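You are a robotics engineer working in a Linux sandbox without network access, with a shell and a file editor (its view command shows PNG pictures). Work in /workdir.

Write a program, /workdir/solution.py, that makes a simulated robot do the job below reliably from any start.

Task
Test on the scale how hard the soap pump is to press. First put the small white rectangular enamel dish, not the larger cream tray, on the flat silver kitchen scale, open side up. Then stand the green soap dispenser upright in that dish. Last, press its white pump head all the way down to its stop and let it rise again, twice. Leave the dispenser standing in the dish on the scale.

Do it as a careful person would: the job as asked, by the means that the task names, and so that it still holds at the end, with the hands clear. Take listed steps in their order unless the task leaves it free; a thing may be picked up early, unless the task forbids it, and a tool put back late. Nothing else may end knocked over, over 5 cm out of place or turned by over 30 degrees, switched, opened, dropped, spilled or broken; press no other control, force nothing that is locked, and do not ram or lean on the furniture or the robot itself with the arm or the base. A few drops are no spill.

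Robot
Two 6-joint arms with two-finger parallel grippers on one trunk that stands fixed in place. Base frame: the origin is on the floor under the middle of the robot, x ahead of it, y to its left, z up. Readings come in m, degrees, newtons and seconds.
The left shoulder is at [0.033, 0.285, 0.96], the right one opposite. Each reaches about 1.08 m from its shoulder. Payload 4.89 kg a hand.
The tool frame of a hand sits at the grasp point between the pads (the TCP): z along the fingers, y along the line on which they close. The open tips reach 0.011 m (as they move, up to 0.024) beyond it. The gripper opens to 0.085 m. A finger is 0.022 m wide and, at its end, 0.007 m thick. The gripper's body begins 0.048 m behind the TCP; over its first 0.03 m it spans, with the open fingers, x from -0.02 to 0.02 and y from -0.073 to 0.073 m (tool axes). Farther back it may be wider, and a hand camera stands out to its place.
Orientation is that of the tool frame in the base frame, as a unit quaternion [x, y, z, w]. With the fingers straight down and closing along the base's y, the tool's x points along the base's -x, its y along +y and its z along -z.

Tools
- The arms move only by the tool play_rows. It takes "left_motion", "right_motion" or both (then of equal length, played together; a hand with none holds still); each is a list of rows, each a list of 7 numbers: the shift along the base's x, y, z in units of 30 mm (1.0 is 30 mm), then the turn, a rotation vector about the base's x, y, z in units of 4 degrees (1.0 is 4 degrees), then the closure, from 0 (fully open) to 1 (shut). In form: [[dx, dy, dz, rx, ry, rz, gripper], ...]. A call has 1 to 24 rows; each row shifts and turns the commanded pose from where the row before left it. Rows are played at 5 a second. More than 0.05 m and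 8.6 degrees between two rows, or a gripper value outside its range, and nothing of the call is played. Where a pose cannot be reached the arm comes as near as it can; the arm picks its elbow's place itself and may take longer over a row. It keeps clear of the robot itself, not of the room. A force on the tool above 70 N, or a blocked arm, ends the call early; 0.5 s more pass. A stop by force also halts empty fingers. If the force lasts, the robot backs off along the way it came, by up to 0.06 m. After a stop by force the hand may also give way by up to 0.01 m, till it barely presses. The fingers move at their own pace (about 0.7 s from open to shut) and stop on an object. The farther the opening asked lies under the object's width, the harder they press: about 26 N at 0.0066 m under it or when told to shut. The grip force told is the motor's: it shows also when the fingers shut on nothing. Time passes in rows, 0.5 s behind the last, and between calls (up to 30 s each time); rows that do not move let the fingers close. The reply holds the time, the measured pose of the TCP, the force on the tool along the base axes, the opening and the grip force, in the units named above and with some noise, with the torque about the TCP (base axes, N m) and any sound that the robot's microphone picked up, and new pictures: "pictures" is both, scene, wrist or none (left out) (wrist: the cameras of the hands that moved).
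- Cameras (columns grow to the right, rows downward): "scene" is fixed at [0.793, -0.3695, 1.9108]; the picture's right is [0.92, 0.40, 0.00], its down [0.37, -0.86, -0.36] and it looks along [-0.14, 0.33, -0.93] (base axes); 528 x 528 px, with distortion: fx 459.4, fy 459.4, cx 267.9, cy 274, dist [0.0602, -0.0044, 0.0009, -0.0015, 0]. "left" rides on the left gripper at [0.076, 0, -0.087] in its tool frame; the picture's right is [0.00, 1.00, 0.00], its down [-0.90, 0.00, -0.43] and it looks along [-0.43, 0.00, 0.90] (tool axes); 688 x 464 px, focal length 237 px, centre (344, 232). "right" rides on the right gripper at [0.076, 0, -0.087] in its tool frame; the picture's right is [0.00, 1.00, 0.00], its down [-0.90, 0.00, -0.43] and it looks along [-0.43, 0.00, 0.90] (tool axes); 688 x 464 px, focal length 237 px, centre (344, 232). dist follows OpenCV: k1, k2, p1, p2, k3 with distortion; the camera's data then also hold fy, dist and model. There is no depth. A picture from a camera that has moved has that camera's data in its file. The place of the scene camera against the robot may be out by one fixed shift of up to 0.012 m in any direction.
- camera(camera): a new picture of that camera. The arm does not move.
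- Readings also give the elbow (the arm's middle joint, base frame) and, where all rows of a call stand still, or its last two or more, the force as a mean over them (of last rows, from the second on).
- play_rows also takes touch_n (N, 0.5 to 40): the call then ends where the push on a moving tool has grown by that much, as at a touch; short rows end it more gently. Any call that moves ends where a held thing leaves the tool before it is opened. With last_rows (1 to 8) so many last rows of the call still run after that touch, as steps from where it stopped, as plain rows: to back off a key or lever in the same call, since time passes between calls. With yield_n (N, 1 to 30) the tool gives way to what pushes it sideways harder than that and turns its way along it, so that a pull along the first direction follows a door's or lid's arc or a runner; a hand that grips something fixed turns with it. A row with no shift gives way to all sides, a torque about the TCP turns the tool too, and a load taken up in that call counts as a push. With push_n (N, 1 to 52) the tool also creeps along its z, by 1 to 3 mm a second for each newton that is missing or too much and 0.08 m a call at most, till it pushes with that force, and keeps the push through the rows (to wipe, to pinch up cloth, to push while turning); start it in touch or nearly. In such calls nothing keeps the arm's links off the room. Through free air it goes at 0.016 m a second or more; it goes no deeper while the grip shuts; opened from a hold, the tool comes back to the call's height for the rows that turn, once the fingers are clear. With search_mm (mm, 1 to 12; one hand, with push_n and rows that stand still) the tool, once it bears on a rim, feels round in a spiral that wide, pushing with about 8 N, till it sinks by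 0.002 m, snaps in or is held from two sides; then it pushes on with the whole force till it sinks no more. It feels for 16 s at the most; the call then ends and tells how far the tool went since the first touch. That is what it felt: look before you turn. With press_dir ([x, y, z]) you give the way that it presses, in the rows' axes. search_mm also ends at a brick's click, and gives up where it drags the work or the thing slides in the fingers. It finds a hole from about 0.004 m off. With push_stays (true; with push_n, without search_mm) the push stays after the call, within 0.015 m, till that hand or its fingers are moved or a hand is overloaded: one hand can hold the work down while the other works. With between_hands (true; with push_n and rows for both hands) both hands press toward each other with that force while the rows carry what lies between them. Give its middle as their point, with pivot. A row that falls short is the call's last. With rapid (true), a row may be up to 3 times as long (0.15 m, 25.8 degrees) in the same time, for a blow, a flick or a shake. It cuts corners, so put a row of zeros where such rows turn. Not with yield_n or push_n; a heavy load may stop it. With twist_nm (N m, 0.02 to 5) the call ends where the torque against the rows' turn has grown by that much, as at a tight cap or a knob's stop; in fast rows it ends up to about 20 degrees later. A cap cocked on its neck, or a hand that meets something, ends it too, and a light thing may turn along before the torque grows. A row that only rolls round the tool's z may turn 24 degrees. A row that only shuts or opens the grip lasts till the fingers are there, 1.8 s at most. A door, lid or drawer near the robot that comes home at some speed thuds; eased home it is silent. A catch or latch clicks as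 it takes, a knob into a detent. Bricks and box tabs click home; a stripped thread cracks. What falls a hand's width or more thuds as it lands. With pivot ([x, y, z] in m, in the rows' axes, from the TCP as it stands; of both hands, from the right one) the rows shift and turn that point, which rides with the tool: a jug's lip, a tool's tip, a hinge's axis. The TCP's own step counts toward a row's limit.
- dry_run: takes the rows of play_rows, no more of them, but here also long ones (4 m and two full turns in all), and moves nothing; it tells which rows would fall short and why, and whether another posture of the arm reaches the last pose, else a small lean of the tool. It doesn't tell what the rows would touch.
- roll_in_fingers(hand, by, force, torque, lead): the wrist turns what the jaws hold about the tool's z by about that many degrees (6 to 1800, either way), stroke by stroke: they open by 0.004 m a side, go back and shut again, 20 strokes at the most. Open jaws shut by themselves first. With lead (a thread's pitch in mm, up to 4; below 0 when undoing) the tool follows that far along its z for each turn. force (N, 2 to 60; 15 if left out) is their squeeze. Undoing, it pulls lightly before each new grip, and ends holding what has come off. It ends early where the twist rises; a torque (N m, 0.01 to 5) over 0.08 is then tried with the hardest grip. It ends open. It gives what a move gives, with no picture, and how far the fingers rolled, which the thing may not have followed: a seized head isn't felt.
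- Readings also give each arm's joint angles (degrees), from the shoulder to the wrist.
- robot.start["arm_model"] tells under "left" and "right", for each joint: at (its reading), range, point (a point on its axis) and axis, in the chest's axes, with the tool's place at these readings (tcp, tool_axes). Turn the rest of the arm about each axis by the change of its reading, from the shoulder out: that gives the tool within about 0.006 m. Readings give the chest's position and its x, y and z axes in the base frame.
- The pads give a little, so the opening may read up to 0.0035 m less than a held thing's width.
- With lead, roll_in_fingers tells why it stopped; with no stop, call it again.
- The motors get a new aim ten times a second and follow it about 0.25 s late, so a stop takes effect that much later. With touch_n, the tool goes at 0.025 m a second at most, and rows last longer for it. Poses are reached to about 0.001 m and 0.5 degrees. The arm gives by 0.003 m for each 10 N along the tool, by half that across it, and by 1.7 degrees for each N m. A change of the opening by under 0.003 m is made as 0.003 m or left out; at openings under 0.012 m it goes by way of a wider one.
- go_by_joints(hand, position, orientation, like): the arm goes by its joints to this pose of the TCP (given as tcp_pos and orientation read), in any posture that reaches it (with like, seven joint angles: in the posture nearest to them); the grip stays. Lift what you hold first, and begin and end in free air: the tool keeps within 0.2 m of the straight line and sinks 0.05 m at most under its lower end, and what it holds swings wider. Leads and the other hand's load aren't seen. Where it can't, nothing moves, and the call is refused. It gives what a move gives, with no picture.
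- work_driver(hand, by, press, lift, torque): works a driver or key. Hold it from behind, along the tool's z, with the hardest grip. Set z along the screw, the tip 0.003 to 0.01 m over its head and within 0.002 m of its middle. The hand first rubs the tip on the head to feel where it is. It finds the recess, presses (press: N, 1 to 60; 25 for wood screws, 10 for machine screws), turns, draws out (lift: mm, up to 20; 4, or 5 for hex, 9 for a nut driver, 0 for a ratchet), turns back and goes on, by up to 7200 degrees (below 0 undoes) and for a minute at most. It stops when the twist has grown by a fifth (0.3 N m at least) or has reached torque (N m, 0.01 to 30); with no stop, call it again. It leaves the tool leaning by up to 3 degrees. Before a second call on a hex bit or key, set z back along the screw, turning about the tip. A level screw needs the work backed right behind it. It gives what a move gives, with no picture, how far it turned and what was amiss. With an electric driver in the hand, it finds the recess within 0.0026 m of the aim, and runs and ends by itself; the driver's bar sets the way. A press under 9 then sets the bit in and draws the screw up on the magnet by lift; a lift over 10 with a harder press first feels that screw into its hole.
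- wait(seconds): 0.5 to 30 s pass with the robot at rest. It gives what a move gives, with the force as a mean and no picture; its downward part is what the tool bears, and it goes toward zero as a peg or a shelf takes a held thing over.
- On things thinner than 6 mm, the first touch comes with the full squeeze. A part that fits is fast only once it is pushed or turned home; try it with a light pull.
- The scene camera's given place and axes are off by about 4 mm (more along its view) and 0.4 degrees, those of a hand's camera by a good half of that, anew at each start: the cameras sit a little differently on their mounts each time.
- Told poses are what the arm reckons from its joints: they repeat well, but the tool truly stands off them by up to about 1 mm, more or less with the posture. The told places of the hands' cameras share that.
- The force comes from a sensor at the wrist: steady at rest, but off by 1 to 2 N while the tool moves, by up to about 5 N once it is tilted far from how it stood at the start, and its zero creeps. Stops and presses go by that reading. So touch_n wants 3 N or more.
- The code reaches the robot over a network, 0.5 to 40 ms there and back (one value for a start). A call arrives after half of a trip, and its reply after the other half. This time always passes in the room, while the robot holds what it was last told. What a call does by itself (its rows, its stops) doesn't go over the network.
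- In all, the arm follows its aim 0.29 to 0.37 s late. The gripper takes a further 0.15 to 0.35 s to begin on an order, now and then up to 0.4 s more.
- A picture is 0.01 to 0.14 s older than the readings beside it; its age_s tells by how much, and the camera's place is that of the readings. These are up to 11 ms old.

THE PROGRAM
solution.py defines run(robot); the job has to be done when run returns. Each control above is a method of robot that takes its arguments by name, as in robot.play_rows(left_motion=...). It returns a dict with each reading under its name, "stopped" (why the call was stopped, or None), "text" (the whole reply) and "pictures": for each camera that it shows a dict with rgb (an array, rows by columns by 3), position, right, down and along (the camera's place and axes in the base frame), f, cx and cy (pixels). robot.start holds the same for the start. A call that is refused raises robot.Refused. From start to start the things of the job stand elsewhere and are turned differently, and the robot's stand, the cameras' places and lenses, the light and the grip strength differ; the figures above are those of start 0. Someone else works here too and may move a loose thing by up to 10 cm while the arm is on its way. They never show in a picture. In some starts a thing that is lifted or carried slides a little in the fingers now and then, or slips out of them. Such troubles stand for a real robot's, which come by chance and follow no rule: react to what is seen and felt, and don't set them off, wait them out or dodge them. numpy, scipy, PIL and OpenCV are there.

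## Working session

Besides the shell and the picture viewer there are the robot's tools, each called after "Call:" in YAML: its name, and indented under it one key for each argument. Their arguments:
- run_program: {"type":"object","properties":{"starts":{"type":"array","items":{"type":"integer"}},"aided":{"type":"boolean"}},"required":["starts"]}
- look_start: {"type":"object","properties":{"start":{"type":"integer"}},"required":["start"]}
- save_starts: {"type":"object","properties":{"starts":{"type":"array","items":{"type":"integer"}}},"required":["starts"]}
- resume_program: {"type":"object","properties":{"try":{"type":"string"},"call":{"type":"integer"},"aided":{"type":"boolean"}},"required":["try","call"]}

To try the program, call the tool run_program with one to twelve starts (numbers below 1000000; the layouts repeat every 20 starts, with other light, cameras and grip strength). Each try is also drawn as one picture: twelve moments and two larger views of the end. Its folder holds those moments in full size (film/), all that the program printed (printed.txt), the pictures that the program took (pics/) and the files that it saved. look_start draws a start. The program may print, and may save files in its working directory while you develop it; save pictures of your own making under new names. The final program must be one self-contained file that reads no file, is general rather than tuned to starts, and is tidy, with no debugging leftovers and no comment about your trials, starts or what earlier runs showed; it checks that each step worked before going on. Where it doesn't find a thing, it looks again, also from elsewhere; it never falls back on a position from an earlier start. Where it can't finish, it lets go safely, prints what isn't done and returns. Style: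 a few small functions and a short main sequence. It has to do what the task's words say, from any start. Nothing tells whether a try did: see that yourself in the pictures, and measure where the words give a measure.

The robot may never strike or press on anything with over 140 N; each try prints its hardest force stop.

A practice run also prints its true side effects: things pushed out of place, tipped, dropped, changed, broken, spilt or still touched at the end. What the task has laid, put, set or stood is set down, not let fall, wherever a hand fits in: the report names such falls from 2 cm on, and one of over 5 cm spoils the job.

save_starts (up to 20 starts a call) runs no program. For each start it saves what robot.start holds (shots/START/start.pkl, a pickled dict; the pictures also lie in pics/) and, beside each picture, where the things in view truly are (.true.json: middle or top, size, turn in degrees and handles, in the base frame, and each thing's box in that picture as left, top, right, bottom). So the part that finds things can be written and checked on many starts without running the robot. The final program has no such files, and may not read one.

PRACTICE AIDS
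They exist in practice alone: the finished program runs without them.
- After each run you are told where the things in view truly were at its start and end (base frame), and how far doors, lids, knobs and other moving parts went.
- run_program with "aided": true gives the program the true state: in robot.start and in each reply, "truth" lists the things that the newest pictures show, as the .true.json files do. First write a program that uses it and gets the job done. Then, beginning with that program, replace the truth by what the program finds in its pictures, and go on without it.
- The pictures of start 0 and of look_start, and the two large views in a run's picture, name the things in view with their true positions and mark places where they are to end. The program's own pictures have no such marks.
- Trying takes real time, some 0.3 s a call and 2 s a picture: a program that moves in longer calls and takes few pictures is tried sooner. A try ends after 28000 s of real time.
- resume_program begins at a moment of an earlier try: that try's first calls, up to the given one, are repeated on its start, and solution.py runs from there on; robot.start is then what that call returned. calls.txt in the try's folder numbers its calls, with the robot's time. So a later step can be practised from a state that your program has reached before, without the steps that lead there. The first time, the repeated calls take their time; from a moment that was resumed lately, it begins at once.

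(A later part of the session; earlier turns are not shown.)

View /workdir/dev/m_scene_0.png

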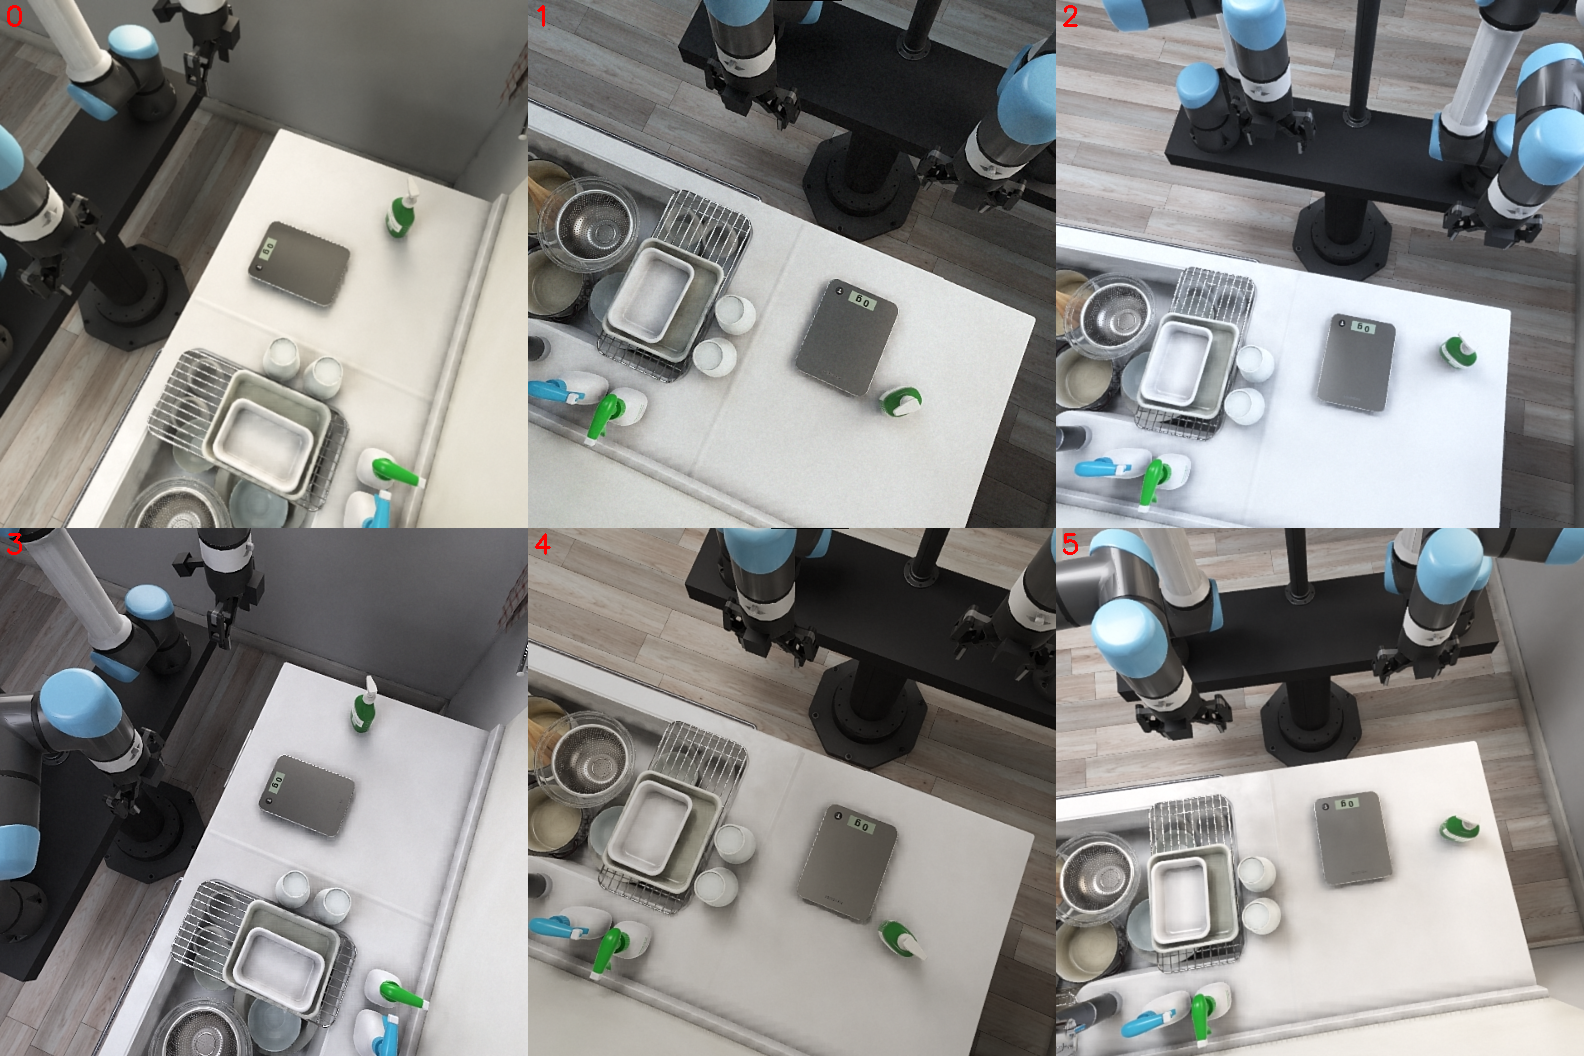

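View /workdir/dev/m_scene_6.png

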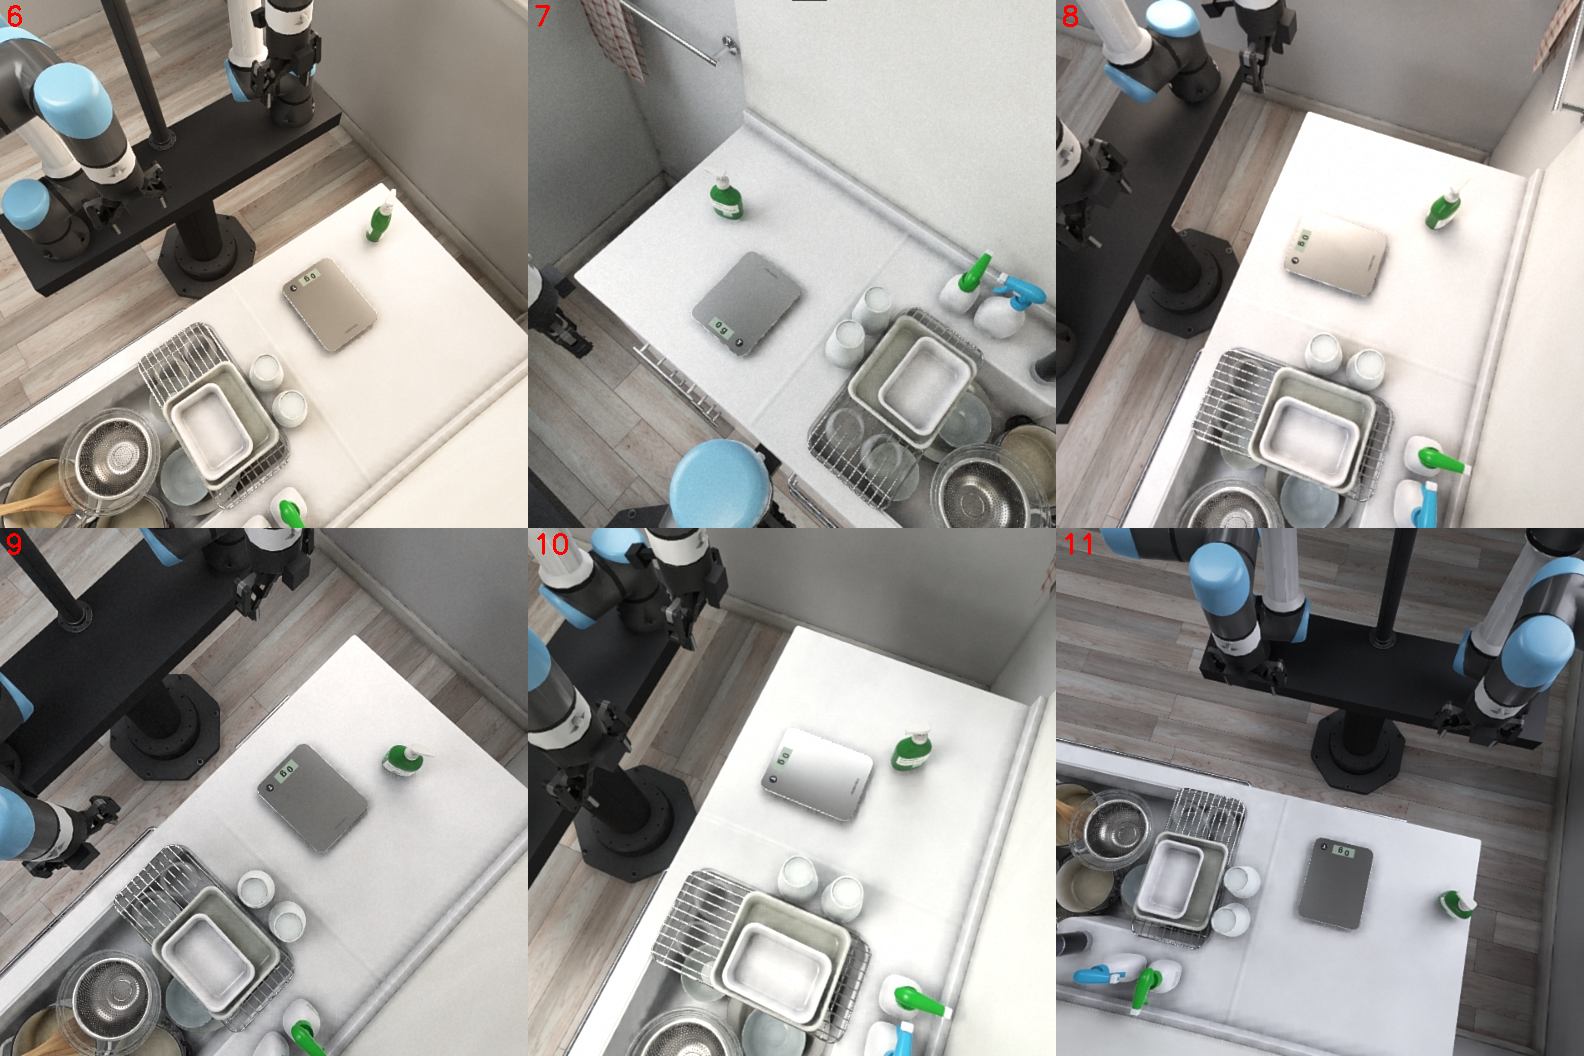

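View /workdir/dev/m_scene_12.png

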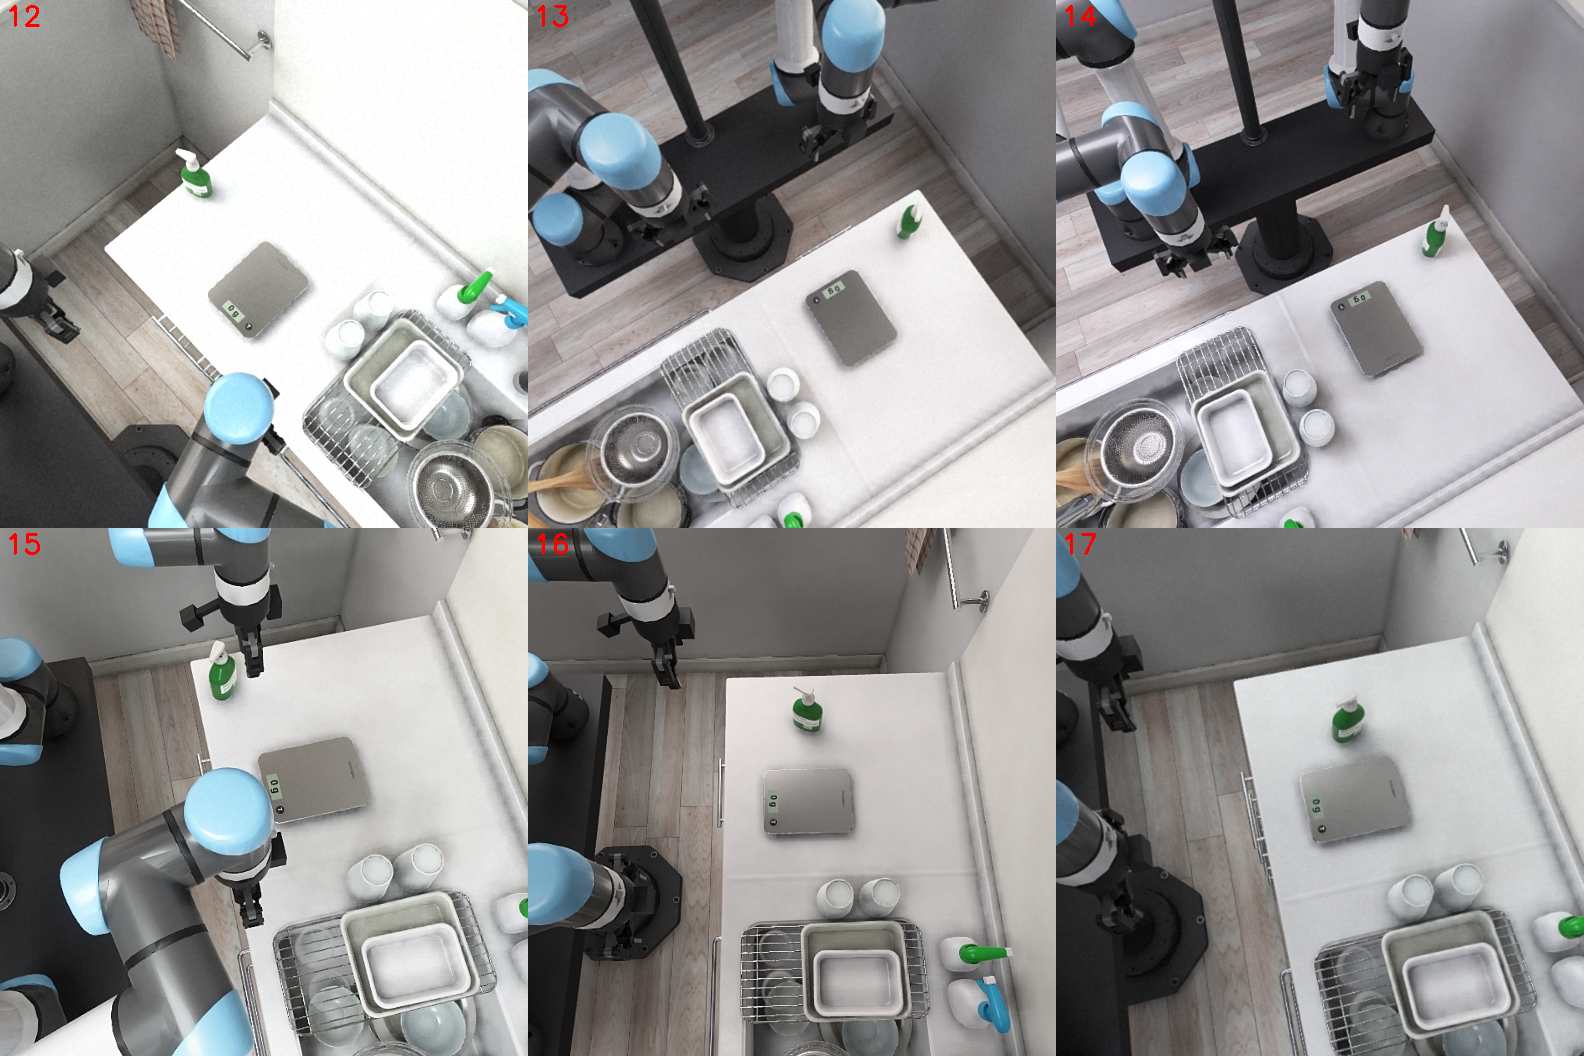

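```bash
cd /workdir; cat > dev/truth.py <<'E'
import json,glob,pickle
def truth(i):
    T={}
    for f in sorted(glob.glob(f'/workdir/shots/{i}/pics/*.true.json')):
        for t in json.load(open(f))['things']:
            n=t['name']
            if n=='glass tumbler': n+=str(t['centre'])
            T.setdefault(n,t)
    return T
if __name__=='__main__':
  for i in range(20):
    T=truth(i); s=pickle.load(open(f'/workdir/shots/{i}/start.pkl','rb'))
    print(i,'chest',s['chest position'],s['chest axes'][0],s['left_tcp_pos'],s['right_tcp_pos'],s['pictures']['scene']['position'])
    for n,t in T.items():
        print('   ',n[:19],t.get('centre',t.get('top')),t.get('size'),t.get('yaw'),t.get('tilt'),t.get('foot_top_z',t.get('handles')))
E
python3 dev/truth.py
```

```text
0 chest [-0.0002, -0.0001, 0.96] [1.0, -0.0002, 0.0] [0.4243, 0.211, 1.2467] [0.4161, -0.2272, 1.2694] [ 0.793  -0.3695  1.9108]
    white enamel dish [0.77, -0.343, 0.883] [0.121, 0.179, 0.046] -91.0 0 [0.86, 0.906]
    kitchen scale pan [0.698, 0.08, 0.868] [0.146, 0.14] -90.0 None None
    soap dispenser [0.868, 0.283, 0.918] [0.078, 0.05, 0.137] -57.0 0 [0.85, 0.987]
    soap dispenser pump [0.863, 0.291, 1.008] None None None [[0.868, 0.283, 1.015]]
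    glass tumbler[0.596 [0.596, -0.268, 0.901] [0.078, 0.078, 0.088] -90.0 180 [0.857, 0.945]
    glass tumbler[0.602 [0.602, -0.354, 0.901] [0.078, 0.078, 0.088] -90.0 180 [0.857, 0.945]
1 chest [-0.0001, -0.0, 0.9598] [1.0, 0.0, 0.0] [0.4409, 0.1738, 1.2197] [0.4429, -0.1691, 1.2245] [0.7837 0.0502 1.9562]
    white enamel dish [0.77, -0.293, 0.883] [0.121, 0.179, 0.046] -91.0 0 [0.86, 0.906]
    kitchen scale pan [0.698, 0.13, 0.868] [0.146, 0.14] -90.0 None None
    soap dispenser [0.762, 0.279, 0.918] [0.078, 0.05, 0.137] 136.0 0 [0.85, 0.987]
    soap dispenser pump [0.769, 0.272, 1.008] None None None [[0.762, 0.279, 1.015]]
    glass tumbler[0.596 [0.596, -0.218, 0.901] [0.078, 0.078, 0.088] -90.0 180 [0.857, 0.945]
    glass tumbler[0.603 [0.603, -0.304, 0.901] [0.078, 0.078, 0.088] -90.0 180 [0.857, 0.945]
    kitchen scale tare  [0.594, 0.075, 0.869] None None None [[0.594, 0.075, 0.871]]
    tall white cup [0.736, -0.115, 0.909] [0.086, 0.084, 0.118] -90.0 180 [0.85, 0.968]
    kitchen scale [0.68, 0.13, 0.859] [0.17, 0.22, 0.018] -90.0 0 [0.85, 0.868]
2 chest [-0.0001, 0.0001, 0.96] [1.0, -0.0002, 0.0] [0.4817, 0.2866, 1.2581] [0.3735, -0.1048, 1.283] [0.84   0.0783 1.9907]
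    white enamel dish [0.77, -0.293, 0.883] [0.121, 0.179, 0.046] -91.0 0 [0.86, 0.906]
    kitchen scale pan [0.698, 0.13, 0.868] [0.146, 0.14] -90.0 None None
    soap dispenser [0.617, 0.364, 0.918] [0.078, 0.05, 0.137] 56.0 0 [0.85, 0.987]
    soap dispenser pump [0.612, 0.356, 1.008] None None None [[0.617, 0.364, 1.015]]
    glass tumbler[0.596 [0.596, -0.218, 0.901] [0.078, 0.078, 0.088] -90.0 180 [0.857, 0.945]
3 chest [-0.0001, 0.0001, 0.96] [1.0, -0.0002, 0.0] [0.4102, 0.2381, 1.2935] [0.3775, -0.0915, 1.2344] [ 0.6846 -0.2482  1.9671]
    white enamel dish [0.72, -0.293, 0.883] [0.121, 0.179, 0.046] -91.0 0 [0.86, 0.906]
    kitchen scale pan [0.648, 0.13, 0.868] [0.146, 0.14] -90.0 None None
    soap dispenser [0.688, 0.396, 0.918] [0.078, 0.05, 0.137] -57.0 0 [0.85, 0.987]
    soap dispenser pump [0.683, 0.404, 1.008] None None None [[0.688, 0.396, 1.015]]
    glass tumbler[0.546 [0.546, -0.218, 0.901] [0.078, 0.078, 0.088] -90.0 180 [0.857, 0.945]
    glass tumbler[0.552 [0.552, -0.304, 0.901] [0.078, 0.078, 0.088] -90.0 180 [0.857, 0.945]
    kitchen scale tare  [0.544, 0.075, 0.869] None None None [[0.544, 0.075, 0.871]]
    tall white cup [0.686, -0.115, 0.909] [0.086, 0.084, 0.118] -90.0 180 [0.85, 0.968]
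4 chest [0.0001, 0.0, 0.96] [1.0, 0.0, 0.0] [0.3592, 0.1472, 1.2655] [0.4405, -0.1761, 1.2207] [7.938e-01 9.000e-04 1.969e+00]
    white enamel dish [0.77, -0.343, 0.883] [0.121, 0.179, 0.046] -91.0 0 [0.86, 0.906]
    kitchen scale pan [0.698, 0.08, 0.868] [0.146, 0.14] -90.0 None None
    soap dispenser [0.794, 0.23, 0.918] [0.078, 0.05, 0.137] -114.0 0 [0.85, 0.987]
    soap dispenser pump [0.798, 0.239, 1.008] None None None [[0.794, 0.23, 1.015]]
    glass tumbler[0.596 [0.596, -0.268, 0.901] [0.078, 0.078, 0.088] -90.0 180 [0.857, 0.945]
    glass tumbler[0.603 [0.603, -0.354, 0.901] [0.078, 0.078, 0.088] -90.0 180 [0.857, 0.945]
    tall white cup [0.736, -0.165, 0.909] [0.086, 0.084, 0.118] -90.0 180 [0.85, 0.968]
    kitchen scale tare  [0.594, 0.025, 0.869] None None None [[0.594, 0.025, 0.871]]
5 chest [0.0, 0.0, 0.9599] [1.0, -0.0002, 0.0] [0.4489, 0.1533, 1.2203] [0.5028, -0.2481, 1.2324] [ 0.8478 -0.0631  1.9907]
    white enamel dish [0.77, -0.393, 0.883] [0.121, 0.179, 0.046] -91.0 0 [0.86, 0.906]
    kitchen scale pan [0.698, 0.03, 0.868] [0.146, 0.14] -90.0 None None
    soap dispenser [0.703, 0.289, 0.918] [0.078, 0.05, 0.137] 67.0 0 [0.85, 0.987]
    soap dispenser pump [0.699, 0.28, 1.008] None None None [[0.703, 0.289, 1.015]]
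    glass tumbler[0.596 [0.596, -0.318, 0.901] [0.078, 0.078, 0.088] -90.0 180 [0.857, 0.945]
    glass tumbler[0.602 [0.602, -0.404, 0.901] [0.078, 0.078, 0.088] -90.0 180 [0.857, 0.945]
    tall white cup [0.736, -0.215, 0.909] [0.086, 0.084, 0.118] -90.0 180 [0.85, 0.968]
    kitchen scale tare  [0.594, -0.025, 0.869] None None None [[0.594, -0.025, 0.871]]
    kitchen scale [0.68, 0.03, 0.859] [0.17, 0.22, 0.018] -90.0 0 [0.85, 0.868]
6 chest [-0.0, 0.0001, 0.9601] [1.0, -0.0002, 0.0] [0.3573, 0.1488, 1.2968] [0.4191, -0.2216, 1.2726] [ 0.8635 -0.2508  1.964 ]
    white enamel dish [0.77, -0.343, 0.883] [0.121, 0.179, 0.046] -91.0 0 [0.86, 0.906]
    kitchen scale pan [0.698, 0.08, 0.868] [0.146, 0.14] -90.0 None None
    soap dispenser [0.584, 0.326, 0.918] [0.078, 0.05, 0.137] -56.0 0 [0.85, 0.987]
    soap dispenser pump [0.579, 0.334, 1.008] None None None [[0.584, 0.326, 1.015]]
    glass tumbler[0.596 [0.596, -0.268, 0.901] [0.078, 0.078, 0.088] -90.0 180 [0.857, 0.945]
    glass tumbler[0.602 [0.602, -0.354, 0.901] [0.078, 0.078, 0.088] -90.0 180 [0.857, 0.945]
7 chest [0.0001, 0.0002, 0.96] [1.0, 0.0, 0.0] [0.436, 0.1861, 1.2328] [0.4426, -0.1731, 1.2229] [ 0.4625 -0.2326  1.9387]
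    white enamel dish [0.82, -0.293, 0.883] [0.121, 0.179, 0.046] -91.0 0 [0.86, 0.906]
    kitchen scale pan [0.748, 0.13, 0.868] [0.146, 0.14] -90.0 None None
    soap dispenser [0.891, 0.337, 0.918] [0.078, 0.05, 0.137] -72.0 0 [0.85, 0.987]
    soap dispenser pump [0.888, 0.346, 1.008] None None None [[0.891, 0.337, 1.015]]
    glass tumbler[0.646 [0.646, -0.218, 0.901] [0.078, 0.078, 0.088] -90.0 180 [0.857, 0.945]
    glass tumbler[0.653 [0.653, -0.304, 0.901] [0.078, 0.078, 0.088] -90.0 180 [0.857, 0.945]
    kitchen scale tare  [0.644, 0.075, 0.869] None None None [[0.644, 0.075, 0.871]]
8 chest [0.0001, -0.0, 0.96] [1.0, 0.0, 0.0] [0.4384, 0.1798, 1.247] [0.3393, -0.1879, 1.2998] [ 0.7368 -0.3662  1.9259]
    white enamel dish [0.72, -0.393, 0.883] [0.121, 0.179, 0.046] -91.0 0 [0.86, 0.906]
    kitchen scale pan [0.648, 0.03, 0.868] [0.146, 0.14] -90.0 None None
    soap dispenser [0.842, 0.21, 0.918] [0.078, 0.05, 0.137] -122.0 0 [0.85, 0.987]
    soap dispenser pump [0.847, 0.218, 1.008] None None None [[0.842, 0.21, 1.015]]
    kitchen scale tare  [0.544, -0.025, 0.869] None None None [[0.544, -0.025, 0.871]]
9 chest [-0.0001, -0.0002, 0.9599] [1.0, -0.0002, 0.0] [0.4277, 0.2051, 1.2658] [0.4884, -0.2746, 1.2115] [ 0.7395 -0.1037  1.9818]
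    white enamel dish [0.77, -0.343, 0.883] [0.121, 0.179, 0.046] -91.0 0 [0.86, 0.906]
    kitchen scale pan [0.698, 0.08, 0.868] [0.146, 0.14] -90.0 None None
    soap dispenser [0.77, 0.28, 0.918] [0.078, 0.05, 0.137] -158.0 0 [0.85, 0.987]
    soap dispenser pump [0.779, 0.283, 1.008] None None None [[0.77, 0.28, 1.015]]
    glass tumbler[0.596 [0.596, -0.268, 0.901] [0.078, 0.078, 0.088] -90.0 180 [0.857, 0.945]
    glass tumbler[0.602 [0.602, -0.354, 0.901] [0.078, 0.078, 0.088] -90.0 180 [0.857, 0.945]
    tall white cup [0.736, -0.165, 0.909] [0.086, 0.084, 0.118] -90.0 180 [0.85, 0.968]
    wire draining rack [0.723, -0.32, 0.853] [0.203, 0.418, 0.008] -90.0 0 [0.849, 0.857]
    cream enamel tray [0.767, -0.318, 0.877] [0.19, 0.221, 0.04] -89.0 0 [0.857, 0.897]
10 chest [0.0001, 0.0002, 0.9602] [1.0, -0.0002, 0.0] [0.4495, 0.1517, 1.2299] [0.4512, -0.1448, 1.2422] [ 0.8064 -0.303   1.8892]
    white enamel dish [0.77, -0.293, 0.883] [0.121, 0.179, 0.046] -91.0 0 [0.86, 0.906]
    kitchen scale pan [0.698, 0.13, 0.868] [0.146, 0.14] -90.0 None None
    soap dispenser [0.857, 0.246, 0.918] [0.078, 0.05, 0.137] 36.0 0 [0.85, 0.987]
    soap dispenser pump [0.849, 0.24, 1.008] None None None [[0.857, 0.246, 1.015]]
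    glass tumbler[0.596 [0.596, -0.218, 0.901] [0.078, 0.078, 0.088] -90.0 180 [0.857, 0.945]
    kitchen scale tare  [0.594, 0.075, 0.869] None None None [[0.594, 0.075, 0.871]]
    glass tumbler[0.602 [0.602, -0.304, 0.901] [0.078, 0.078, 0.088] -90.0 180 [0.857, 0.945]
    tall white cup [0.736, -0.115, 0.909] [0.086, 0.084, 0.118] -90.0 180 [0.85, 0.968]
    kitchen scale [0.68, 0.13, 0.859] [0.17, 0.22, 0.018] -90.0 0 [0.85, 0.868]
11 chest [-0.0001, -0.0002, 0.9599] [1.0, -0.0002, 0.0] [0.4279, 0.2047, 1.2694] [0.4162, -0.2273, 1.2678] [0.8083 0.0053 2.0398]
    white enamel dish [0.82, -0.393, 0.883] [0.121, 0.179, 0.046] -91.0 0 [0.86, 0.906]
    kitchen scale pan [0.748, 0.03, 0.868] [0.146, 0.14] -90.0 None None
    soap dispenser [0.715, 0.342, 0.918] [0.078, 0.05, 0.137] 57.0 0 [0.85, 0.987]
    soap dispenser pump [0.71, 0.334, 1.008] None None None [[0.715, 0.342, 1.015]]
    glass tumbler[0.646 [0.646, -0.318, 0.901] [0.078, 0.078, 0.088] -90.0 180 [0.857, 0.945]
12 chest [0.0001, 0.0002, 0.9599] [1.0, 0.0, 0.0] [0.3449, 0.1776, 1.2958] [0.452, -0.1442, 1.1987] [ 0.4454 -0.1901  2.0239]
    white enamel dish [0.77, -0.343, 0.883] [0.121, 0.179, 0.046] -91.0 0 [0.86, 0.906]
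    kitchen scale pan [0.698, 0.08, 0.868] [0.146, 0.14] -90.0 None None
    soap dispenser [0.767, 0.403, 0.918] [0.078, 0.05, 0.137] -71.0 0 [0.85, 0.987]
    soap dispenser pump [0.764, 0.412, 1.008] None None None [[0.767, 0.403, 1.015]]
    glass tumbler[0.596 [0.596, -0.268, 0.901] [0.078, 0.078, 0.088] -90.0 180 [0.857, 0.945]
    glass tumbler[0.603 [0.603, -0.354, 0.901] [0.078, 0.078, 0.088] -90.0 180 [0.857, 0.945]
    kitchen scale tare  [0.594, 0.025, 0.869] None None None [[0.594, 0.025, 0.871]]
    tall white cup [0.736, -0.165, 0.909] [0.086, 0.084, 0.118] -90.0 180 [0.85, 0.968]
13 chest [-0.0004, 0.0001, 0.9601] [1.0, 0.0, 0.0] [0.3525, 0.1629, 1.2827] [0.3542, -0.1581, 1.2972] [ 0.6735 -0.1146  2.0356]
    white enamel dish [0.72, -0.343, 0.883] [0.121, 0.179, 0.046] -91.0 0 [0.86, 0.906]
    kitchen scale pan [0.648, 0.08, 0.868] [0.146, 0.14] -90.0 None None
    soap dispenser [0.496, 0.352, 0.918] [0.078, 0.05, 0.137] 129.0 0 [0.85, 0.987]
    soap dispenser pump [0.502, 0.344, 1.008] None None None [[0.496, 0.352, 1.015]]
    glass tumbler[0.546 [0.546, -0.268, 0.901] [0.078, 0.078, 0.088] -90.0 180 [0.857, 0.945]
14 chest [-0.0, 0.0001, 0.96] [1.0, 0.0, 0.0] [0.361, 0.1441, 1.3059] [0.4843, -0.282, 1.2001] [ 0.893  -0.2333  1.9792]
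    white enamel dish [0.77, -0.393, 0.883] [0.121, 0.179, 0.046] -91.0 0 [0.86, 0.906]
    kitchen scale pan [0.698, 0.03, 0.868] [0.146, 0.14] -90.0 None None
    soap dispenser [0.538, 0.291, 0.918] [0.078, 0.05, 0.137] -39.0 0 [0.85, 0.987]
    soap dispenser pump [0.53, 0.297, 1.008] None None None [[0.538, 0.291, 1.015]]
    glass tumbler[0.596 [0.596, -0.318, 0.901] [0.078, 0.078, 0.088] -90.0 180 [0.857, 0.945]
    glass tumbler[0.603 [0.603, -0.404, 0.901] [0.078, 0.078, 0.088] -90.0 180 [0.857, 0.945]
    tall white cup [0.736, -0.215, 0.909] [0.086, 0.084, 0.118] -90.0 180 [0.85, 0.968]
    wire draining rack [0.723, -0.37, 0.853] [0.203, 0.418, 0.008] -90.0 0 [0.849, 0.857]
    kitchen scale tare  [0.594, -0.025, 0.869] None None None [[0.594, -0.025, 0.871]]
    cream enamel tray [0.767, -0.368, 0.877] [0.19, 0.221, 0.04] -89.0 0 [0.857, 0.897]
15 chest [-0.0001, 0.0, 0.9601] [1.0, -0.0002, 0.0] [0.5234, 0.202, 1.2101] [0.4372, -0.1827, 1.2555] [ 0.4348 -0.3407  1.9917]
    white enamel dish [0.72, -0.343, 0.883] [0.121, 0.179, 0.046] -91.0 0 [0.86, 0.906]
    kitchen scale pan [0.648, 0.08, 0.868] [0.146, 0.14] -90.0 None None
    soap dispenser [0.487, 0.359, 0.918] [0.078, 0.05, 0.137] 54.0 0 [0.85, 0.987]
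    soap dispenser pump [0.481, 0.351, 1.008] None None None [[0.487, 0.359, 1.015]]
    glass tumbler[0.546 [0.546, -0.268, 0.901] [0.078, 0.078, 0.088] -90.0 180 [0.857, 0.945]
    kitchen scale [0.63, 0.08, 0.859] [0.17, 0.22, 0.018] -90.0 0 [0.85, 0.868]
    kitchen scale tare  [0.544, 0.025, 0.869] None None None [[0.544, 0.025, 0.871]]
    glass tumbler[0.552 [0.552, -0.354, 0.901] [0.078, 0.078, 0.088] -90.0 180 [0.857, 0.945]
    tall white cup [0.686, -0.165, 0.909] [0.086, 0.084, 0.118] -90.0 180 [0.85, 0.968]
16 chest [-0.0002, 0.0, 0.9599] [1.0, -0.0002, 0.0] [0.4861, 0.2785, 1.2397] [0.446, -0.1602, 1.2352] [ 0.6908 -0.2423  1.9682]
    white enamel dish [0.82, -0.293, 0.883] [0.121, 0.179, 0.046] -91.0 0 [0.86, 0.906]
    kitchen scale pan [0.748, 0.13, 0.868] [0.146, 0.14] -90.0 None None
    soap dispenser [0.738, 0.354, 0.918] [0.078, 0.05, 0.137] -25.0 0 [0.85, 0.987]
    soap dispenser pump [0.729, 0.358, 1.008] None None None [[0.738, 0.354, 1.015]]
    glass tumbler[0.646 [0.646, -0.218, 0.901] [0.078, 0.078, 0.088] -90.0 180 [0.857, 0.945]
    glass tumbler[0.652 [0.652, -0.304, 0.901] [0.078, 0.078, 0.088] -90.0 180 [0.857, 0.945]
17 chest [0.0001, 0.0, 0.9601] [1.0, 0.0, 0.0] [0.3678, 0.1235, 1.2608] [0.3524, -0.1631, 1.283] [ 0.5665 -0.3643  1.9731]
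    white enamel dish [0.82, -0.393, 0.883] [0.121, 0.179, 0.046] -91.0 0 [0.86, 0.906]
    kitchen scale pan [0.748, 0.03, 0.868] [0.146, 0.14] -90.0 None None
    soap dispenser [0.758, 0.203, 0.918] [0.078, 0.05, 0.137] 24.0 0 [0.85, 0.987]
    soap dispenser pump [0.749, 0.199, 1.008] None None None [[0.758, 0.203, 1.015]]
18 chest [-0.0, -0.0, 0.96] [1.0, -0.0002, 0.0] [0.3612, 0.1404, 1.2848] [0.455, -0.1321, 1.2197] [ 0.6405 -0.0808  2.0231]
    white enamel dish [0.72, -0.343, 0.883] [0.121, 0.179, 0.046] -91.0 0 [0.86, 0.906]
    kitchen scale pan [0.648, 0.08, 0.868] [0.146, 0.14] -90.0 None None
    soap dispenser [0.783, 0.385, 0.918] [0.078, 0.05, 0.137] 6.0 0 [0.85, 0.987]
    soap dispenser pump [0.773, 0.384, 1.008] None None None [[0.783, 0.385, 1.015]]
    glass tumbler[0.546 [0.546, -0.268, 0.901] [0.078, 0.078, 0.088] -90.0 180 [0.857, 0.945]
    tall white cup [0.686, -0.165, 0.909] [0.086, 0.084, 0.118] -90.0 180 [0.85, 0.968]
    glass tumbler[0.552 [0.552, -0.354, 0.901] [0.078, 0.078, 0.088] -90.0 180 [0.857, 0.945]
    kitchen scale tare  [0.544, 0.025, 0.869] None None None [[0.544, 0.025, 0.871]]
19 chest [-0.0002, 0.0, 0.9601] [1.0, -0.0002, 0.0] [0.4457, 0.1621, 1.2079] [0.4971, -0.2606, 1.2283] [ 0.8636 -0.0682  1.9848]
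    white enamel dish [0.77, -0.343, 0.883] [0.121, 0.179, 0.046] -91.0 0 [0.86, 0.906]
    kitchen scale pan [0.698, 0.08, 0.868] [0.146, 0.14] -90.0 None None
    soap dispenser [0.615, 0.314, 0.918] [0.078, 0.05, 0.137] -133.0 0 [0.85, 0.987]
    soap dispenser pump [0.622, 0.321, 1.008] None None None [[0.615, 0.314, 1.015]]
    glass tumbler[0.596 [0.596, -0.268, 0.901] [0.078, 0.078, 0.088] -90.0 180 [0.857, 0.945]
    glass tumbler[0.602 [0.602, -0.354, 0.901] [0.078, 0.078, 0.088] -90.0 180 [0.857, 0.945]
    kitchen scale tare  [0.594, 0.025, 0.869] None None None [[0.594, 0.025, 0.871]]
    tall white cup [0.736, -0.165, 0.909] [0.086, 0.084, 0.118] -90.0 180 [0.85, 0.968]
    kitchen scale [0.68, 0.08, 0.859] [0.17, 0.22, 0.018] -90.0 0 [0.85, 0.868]
    wire draining rack [0.723, -0.32, 0.853] [0.203, 0.418, 0.008] -90.0 0 [0.849, 0.857]
```

```bash
cd /workdir; cat > dev/lib.py <<'E'
import numpy as np, cv2, pickle
from scipy.spatial.transform import Rotation as Rot
DOWN=Rot.from_quat([0,1,0,0])
def down(yaw=0,pitch=0):
    return Rot.from_euler('z',yaw,degrees=True)*Rot.from_euler('y',-pitch,degrees=True)*DOWN
class Hand:
    def __init__(s,robot,name):
        s.robot=robot;s.name=name;s.r=robot.start;s.grip=float(np.clip(1-s.r[name+'_finger_gap']/0.085,0,1))
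        if s.r[name+'_gripper_force']>5: s.grip=1.0
    pos=property(lambda s:np.array(s.r[s.name+'_tcp_pos']))
    rot=property(lambda s:Rot.from_quat(s.r[s.name+'_orientation']))
    force=property(lambda s:np.array(s.r[s.name+'_ft_force']))
    def play(s,rows,**k):
        s.r=s.robot.play_rows(**{s.name+'_motion':[list(map(float,r)) for r in rows]},**k);return s.r
    def go(s,p=None,R=None,step=0.04,grip=None,**k):
        if grip is not None:s.grip=grip
        d=np.zeros(3) if p is None else np.array(p)-s.pos
        w=np.zeros(3) if R is None else (R*s.rot.inv()).as_rotvec(degrees=True)
        n=int(max(1,np.ceil(np.linalg.norm(d)/step),np.ceil(np.linalg.norm(w)/8)))
        row=[*(d/n/0.03),*(w/n/4),s.grip]
        while n>0:
            m=min(n,24);n-=m
            s.play([row]*m,**k)
            if s.r['stopped']:print('stopped',s.r['stopped']);break
        return s.r
    def show(s,tag=''):
        r=s.r;n=s.name
        print(tag,r['time_s'],r[n+'_tcp_pos'],'F',r[n+'_ft_force'],'T',r[n+'_torque'],'gap',r[n+'_finger_gap'],r[n+'_gripper_force'],r['stopped'])
def thing(r,name):
    return next(t for t in r['truth'] if t['name']==name)
E
cat dev/lib.py > solution.py; cat >> solution.py <<'E'
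def run(robot):
    print(type(robot.start['truth']), robot.start['truth'])
    L=Hand(robot,'left');R=Hand(robot,'right')
    d=np.array(thing(robot.start,'white enamel dish')['centre']);b=np.array(thing(robot.start,'soap dispenser')['centre']);s=np.array(thing(robot.start,'kitchen scale pan')['top'])
    R.go([d[0]-0.02,d[1],1.10],down(),pictures='wrist');R.show();print(R.r['text'])
    R.go([d[0]+0.02,d[1]+0.0,1.02],down(),pictures='wrist');R.show()
    R.go([d[0]+0.0,d[1]+0.06,0.97],down(),pictures='wrist');R.show()
    R.go([d[0]+0.0,d[1]+0.06,1.1],down());R.show()
    R.go([s[0],s[1],1.05],down(),pictures='wrist');R.show()
    R.go([0.45,-0.25,1.25],down())
    L.go([b[0]-0.02,b[1],1.15],down(),pictures='wrist');L.show()
    L.go([b[0],b[1],1.06],down(33),pictures='wrist');L.show()
    L.go([b[0],b[1],1.06],down(-57),pictures='wrist');L.show()
    L.go([b[0]-0.12,b[1]-0.08,1.08],down(33,30));L.show()
    L.go([b[0]-0.075,b[1]-0.05,0.95],down(33,50),pictures='wrist');L.show()
E
```

```text
(no output)
```

Call:
run_program:
  starts: [0]
  aided: true

```text
start 0: the program ran to its end; ended at 28 s after 11 calls; force stops 0; side effects: none; picture: runs/002_start0/film.png
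truly, at the start (base frame, m): white enamel dish middle [0.77, -0.343, 0.883], turned -91.0 degrees; kitchen scale pan top [0.698, 0.08, 0.868], turned -90.0 degrees; soap dispenser middle [0.868, 0.283, 0.918], turned -57.0 degrees; soap dispenser pump middle [0.863, 0.291, 1.008], slid to -0.0 (shut 0.0, open 0.013); glass tumbler middle [0.596, -0.268, 0.901], turned -90.0 degrees; glass tumbler middle [0.602, -0.354, 0.901], turned -90.0 degrees
truly, at the end (base frame, m): white enamel dish middle [0.77, -0.343, 0.883], turned -91.0 degrees; kitchen scale pan top [0.698, 0.08, 0.868], turned -90.0 degrees; soap dispenser middle [0.868, 0.283, 0.918], turned -57.0 degrees; soap dispenser pump middle [0.863, 0.291, 1.008], slid to -0.0 (shut 0.0, open 0.013); kitchen scale middle [0.68, 0.08, 0.859], turned -90.0 degrees; top linen unit drawer middle [0.696, 0.151, 0.725], slid to 0.0 (shut 0.0, open 0.495); kitchen scale tare button middle [0.594, 0.025, 0.869], slid to -0.0 (shut 0.0, open 0.002); glass tumbler middle [0.596, -0.268, 0.901], turned -90.0 degrees; glass tumbler middle [0.602, -0.354, 0.901], turned -90.0 degrees; second linen unit drawer middle [0.696, 0.151, 0.578], slid to 0.0 (shut 0.0, open 0.495); tall white cup middle [0.836, -0.165, 0.909], turned -90.0 degrees; tall white cup middle [0.736, -0.165, 0.909], turned -90.0 degrees
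truly, parts that move: soap dispenser pump slides from 0 (shut) to 13 (open) mm: -0 at the start, -0 to -0 on the way, -0 at the end; blue spray trigger turns from 0 (shut) to 20 (open) degrees: -0 at the start, -0 to -0 on the way, -0 at the end; tap spout turns from 0 (shut) to -55 (open) degrees: 0 at the start, 0 to 0 on the way, 0 at the end; kitchen scale tare button slides from 0 (shut) to 2 (open) mm: -0 at the start, -0 to -0 on the way, -0 at the end; top linen unit drawer slides from 0 (shut) to 495 (open) mm: 0 at the start, 0 to 0 on the way, 0 at the end; second linen unit drawer slides from 0 (shut) to 495 (open) mm: 0 at the start, 0 to 0 on the way, 0 at the end
1, 0.179, 0.046], 'yaw': -91.0, 'tilt': 0, 'foot_top_z': [0.86, 0.906]}, {'name': 'kitchen scale pan', 'top': [0.698, 0.08, 0.868], 'size': [0.146, 0.14], 'yaw': -90.0}, {'name': 'soap dispenser', 'centre': [0.868, 0.283, 0.918], 'size': [0.078, 0.05, 0.137], 'yaw': -57.0, 'tilt': 0, 'foot_top_z': [0.85, 0.987]}, {'name': 'soap dispenser pump', 'centre': [0.863, 0.291, 1.008], 'handles': [[0.868, 0.283, 1.015]], 'moves': 'slides', 'axis': [0.0, 0.0, -1.0], 'now': -0.0, 'shut_open': [0.0, 0.013]}, {'name': 'glass tumbler', 'centre': [0.596, -0.268, 0.901], 'size': [0.078, 0.078, 0.088], 'yaw': -90.0, 'tilt': 180, 'foot_top_z': [0.857, 0.945]}, {'name': 'glass tumbler', 'centre': [0.602, -0.354, 0.901], 'size': [0.078, 0.078, 0.088], 'yaw': -90.0, 'tilt': 180, 'foot_top_z': [0.857, 0.945]}]
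 2.6 [0.75, -0.3425, 1.1005] F [-0.4, 0.5, 0.1] T [-0.11, -0.04, 0.0] gap 0.0853 0.2 None
time_s: 2.6
left_tcp_pos: [0.4241, 0.211, 1.2468]
left_orientation: [0.002, 1.0, 0.0, 0.0]
left_ft_force: [-0.1, -0.5, 0.3]
left_torque: [0.08, -0.04, -0.02]
left_finger_gap: 0.0853
left_gripper_force: 0.0
left_joint angles: [11.2, -10.6, 0.0, 84.1, 73.5, 90.0, 11.1]
left_elbow: [-0.018, 0.4278, 1.378]
right_tcp_pos: [0.75, -0.3425, 1.1005]
right_orientation: [0.0, 1.0, 0.0, -0.001]
right_ft_force: [-0.4, 0.5, 0.1]
right_torque: [-0.11, -0.04, 0.0]
right_finger_gap: 0.0853
right_gripper_force: 0.2
right_joint angles: [-4.7, 26.6, 0.0, 63.1, 89.5, 90.0, -4.7]
right_elbow: [0.25, -0.4289, 1.34]
right joints allow a turn about the tool's z of: [180.0, -170.0]
chest position: [-0.0003, -0.0001, 0.96]
chest axes: [[1.0, 0.0, 0.0001], [0.0, 1.0, -0.0001], [-0.0001, 0.0001, 1.0]]
 3.9 [0.79, -0.3431, 1.0204] F [0.0, 0.0, 0.1] T [-0.03, 0.03, 0.02] gap 0.0853 0.0 None
 5.2 [0.77, -0.2832, 0.9694] F [0.0, 0.0, 0.6] T [-0.02, 0.02, 0.02] gap 0.0853 0.0 None
 6.6 [0.7698, -0.2831, 1.1003] F [0.2, 0.3, -0.3] T [-0.07, 0.03, -0.02] gap 0.0853 0.0 None
 10.1 [0.698, 0.0782, 1.0508] F [-0.3, 0.2, 0.1] T [-0.04, -0.03, 0.0] gap 0.0853 0.0 None
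 18.0 [0.8465, 0.2827, 1.1505] F [-0.1, 0.1, -0.3] T [-0.02, 0.0, -0.01] gap 0.0853 0.1 None
 20.5 [0.8693, 0.2842, 1.0591] F [-0.1, -0.8, 0.6] T [0.11, -0.01, 0.02] gap 0.0853 0.1 None
 23.5 [0.8677, 0.2824, 1.0607] F [0.2, 0.0, -0.5] T [-0.01, 0.02, 0.01] gap 0.0853 0.0 None
 26.6 [0.7476, 0.2037, 1.0801] F [0.3, 1.6, -3.0] T [-0.05, -0.15, -0.05] gap 0.0853 0.1 None
 28.2 [0.7929, 0.232, 0.9495] F [-0.1, 2.4, -4.8] T [0.1, -0.45, -0.15] gap 0.0853 0.0 None
```

```bash
cd /workdir; ls runs/002_start0 runs/002_start0/*/; cat runs/002_start0/calls.txt | cut -c1-200; cat > dev/tile.py <<'E'
import sys,cv2,numpy as np
out,cols,sc=sys.argv[1],int(sys.argv[2]),float(sys.argv[3])
ims=[]
for f in sys.argv[4:]:
    im=cv2.imread(f); im=cv2.resize(im,None,fx=sc,fy=sc,interpolation=cv2.INTER_CUBIC if sc>1 else cv2.INTER_AREA)
    cv2.putText(im,'/'.join(f.split('/')[-3:])[-34:],(3,14),0,0.5,(0,0,255),1); ims.append(im)
h=max(i.shape[0] for i in ims);w=max(i.shape[1] for i in ims)
ims=[cv2.copyMakeBorder(i,0,h-i.shape[0],0,w-i.shape[1],0) for i in ims]
while len(ims)%cols: ims.append(np.zeros_like(ims[0]))
cv2.imwrite(out,np.vstack([np.hstack(ims[j:j+cols]) for j in range(0,len(ims),cols)]))
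E
python3 dev/tile.py dev/a.png 2 1 $(ls runs/002_start0/pics/*right.png | tail -4);python3 dev/tile.py dev/b.png 2 1 $(ls runs/002_start0/pics/*left.png | tail -4)
```

```text
runs/002_start0:
calls.txt
film
film.png
pics
printed.txt
solution.py

runs/002_start0/film/:
00_0s.png
01_0s.png
02_5s.png
03_5s.png
04_14s.png
05_14s.png
06_20s.png
07_20s.png
08_27s.png
09_27s.png
10_28s.png
11_28s.png

runs/002_start0/pics/:
000_left.json
000_left.png
000_right.json
000_right.png
000_scene.json
000_scene.png
001_right.json
001_right.png
002_right.json
002_right.png
003_right.json
003_right.png
006_right.json
006_right.png
009_left.json
009_left.png
010_left.json
010_left.png
012_left.json
012_left.png
015_left.json
015_left.png
1 2.6 s play_rows
2 3.9 s play_rows
3 5.2 s play_rows
4 6.6 s play_rows
5 10.1 s play_rows
6 14.1 s play_rows
7 18.0 s play_rows
8 20.5 s play_rows
9 23.5 s play_rows
10 26.6 s play_rows
11 28.2 s play_rows
```

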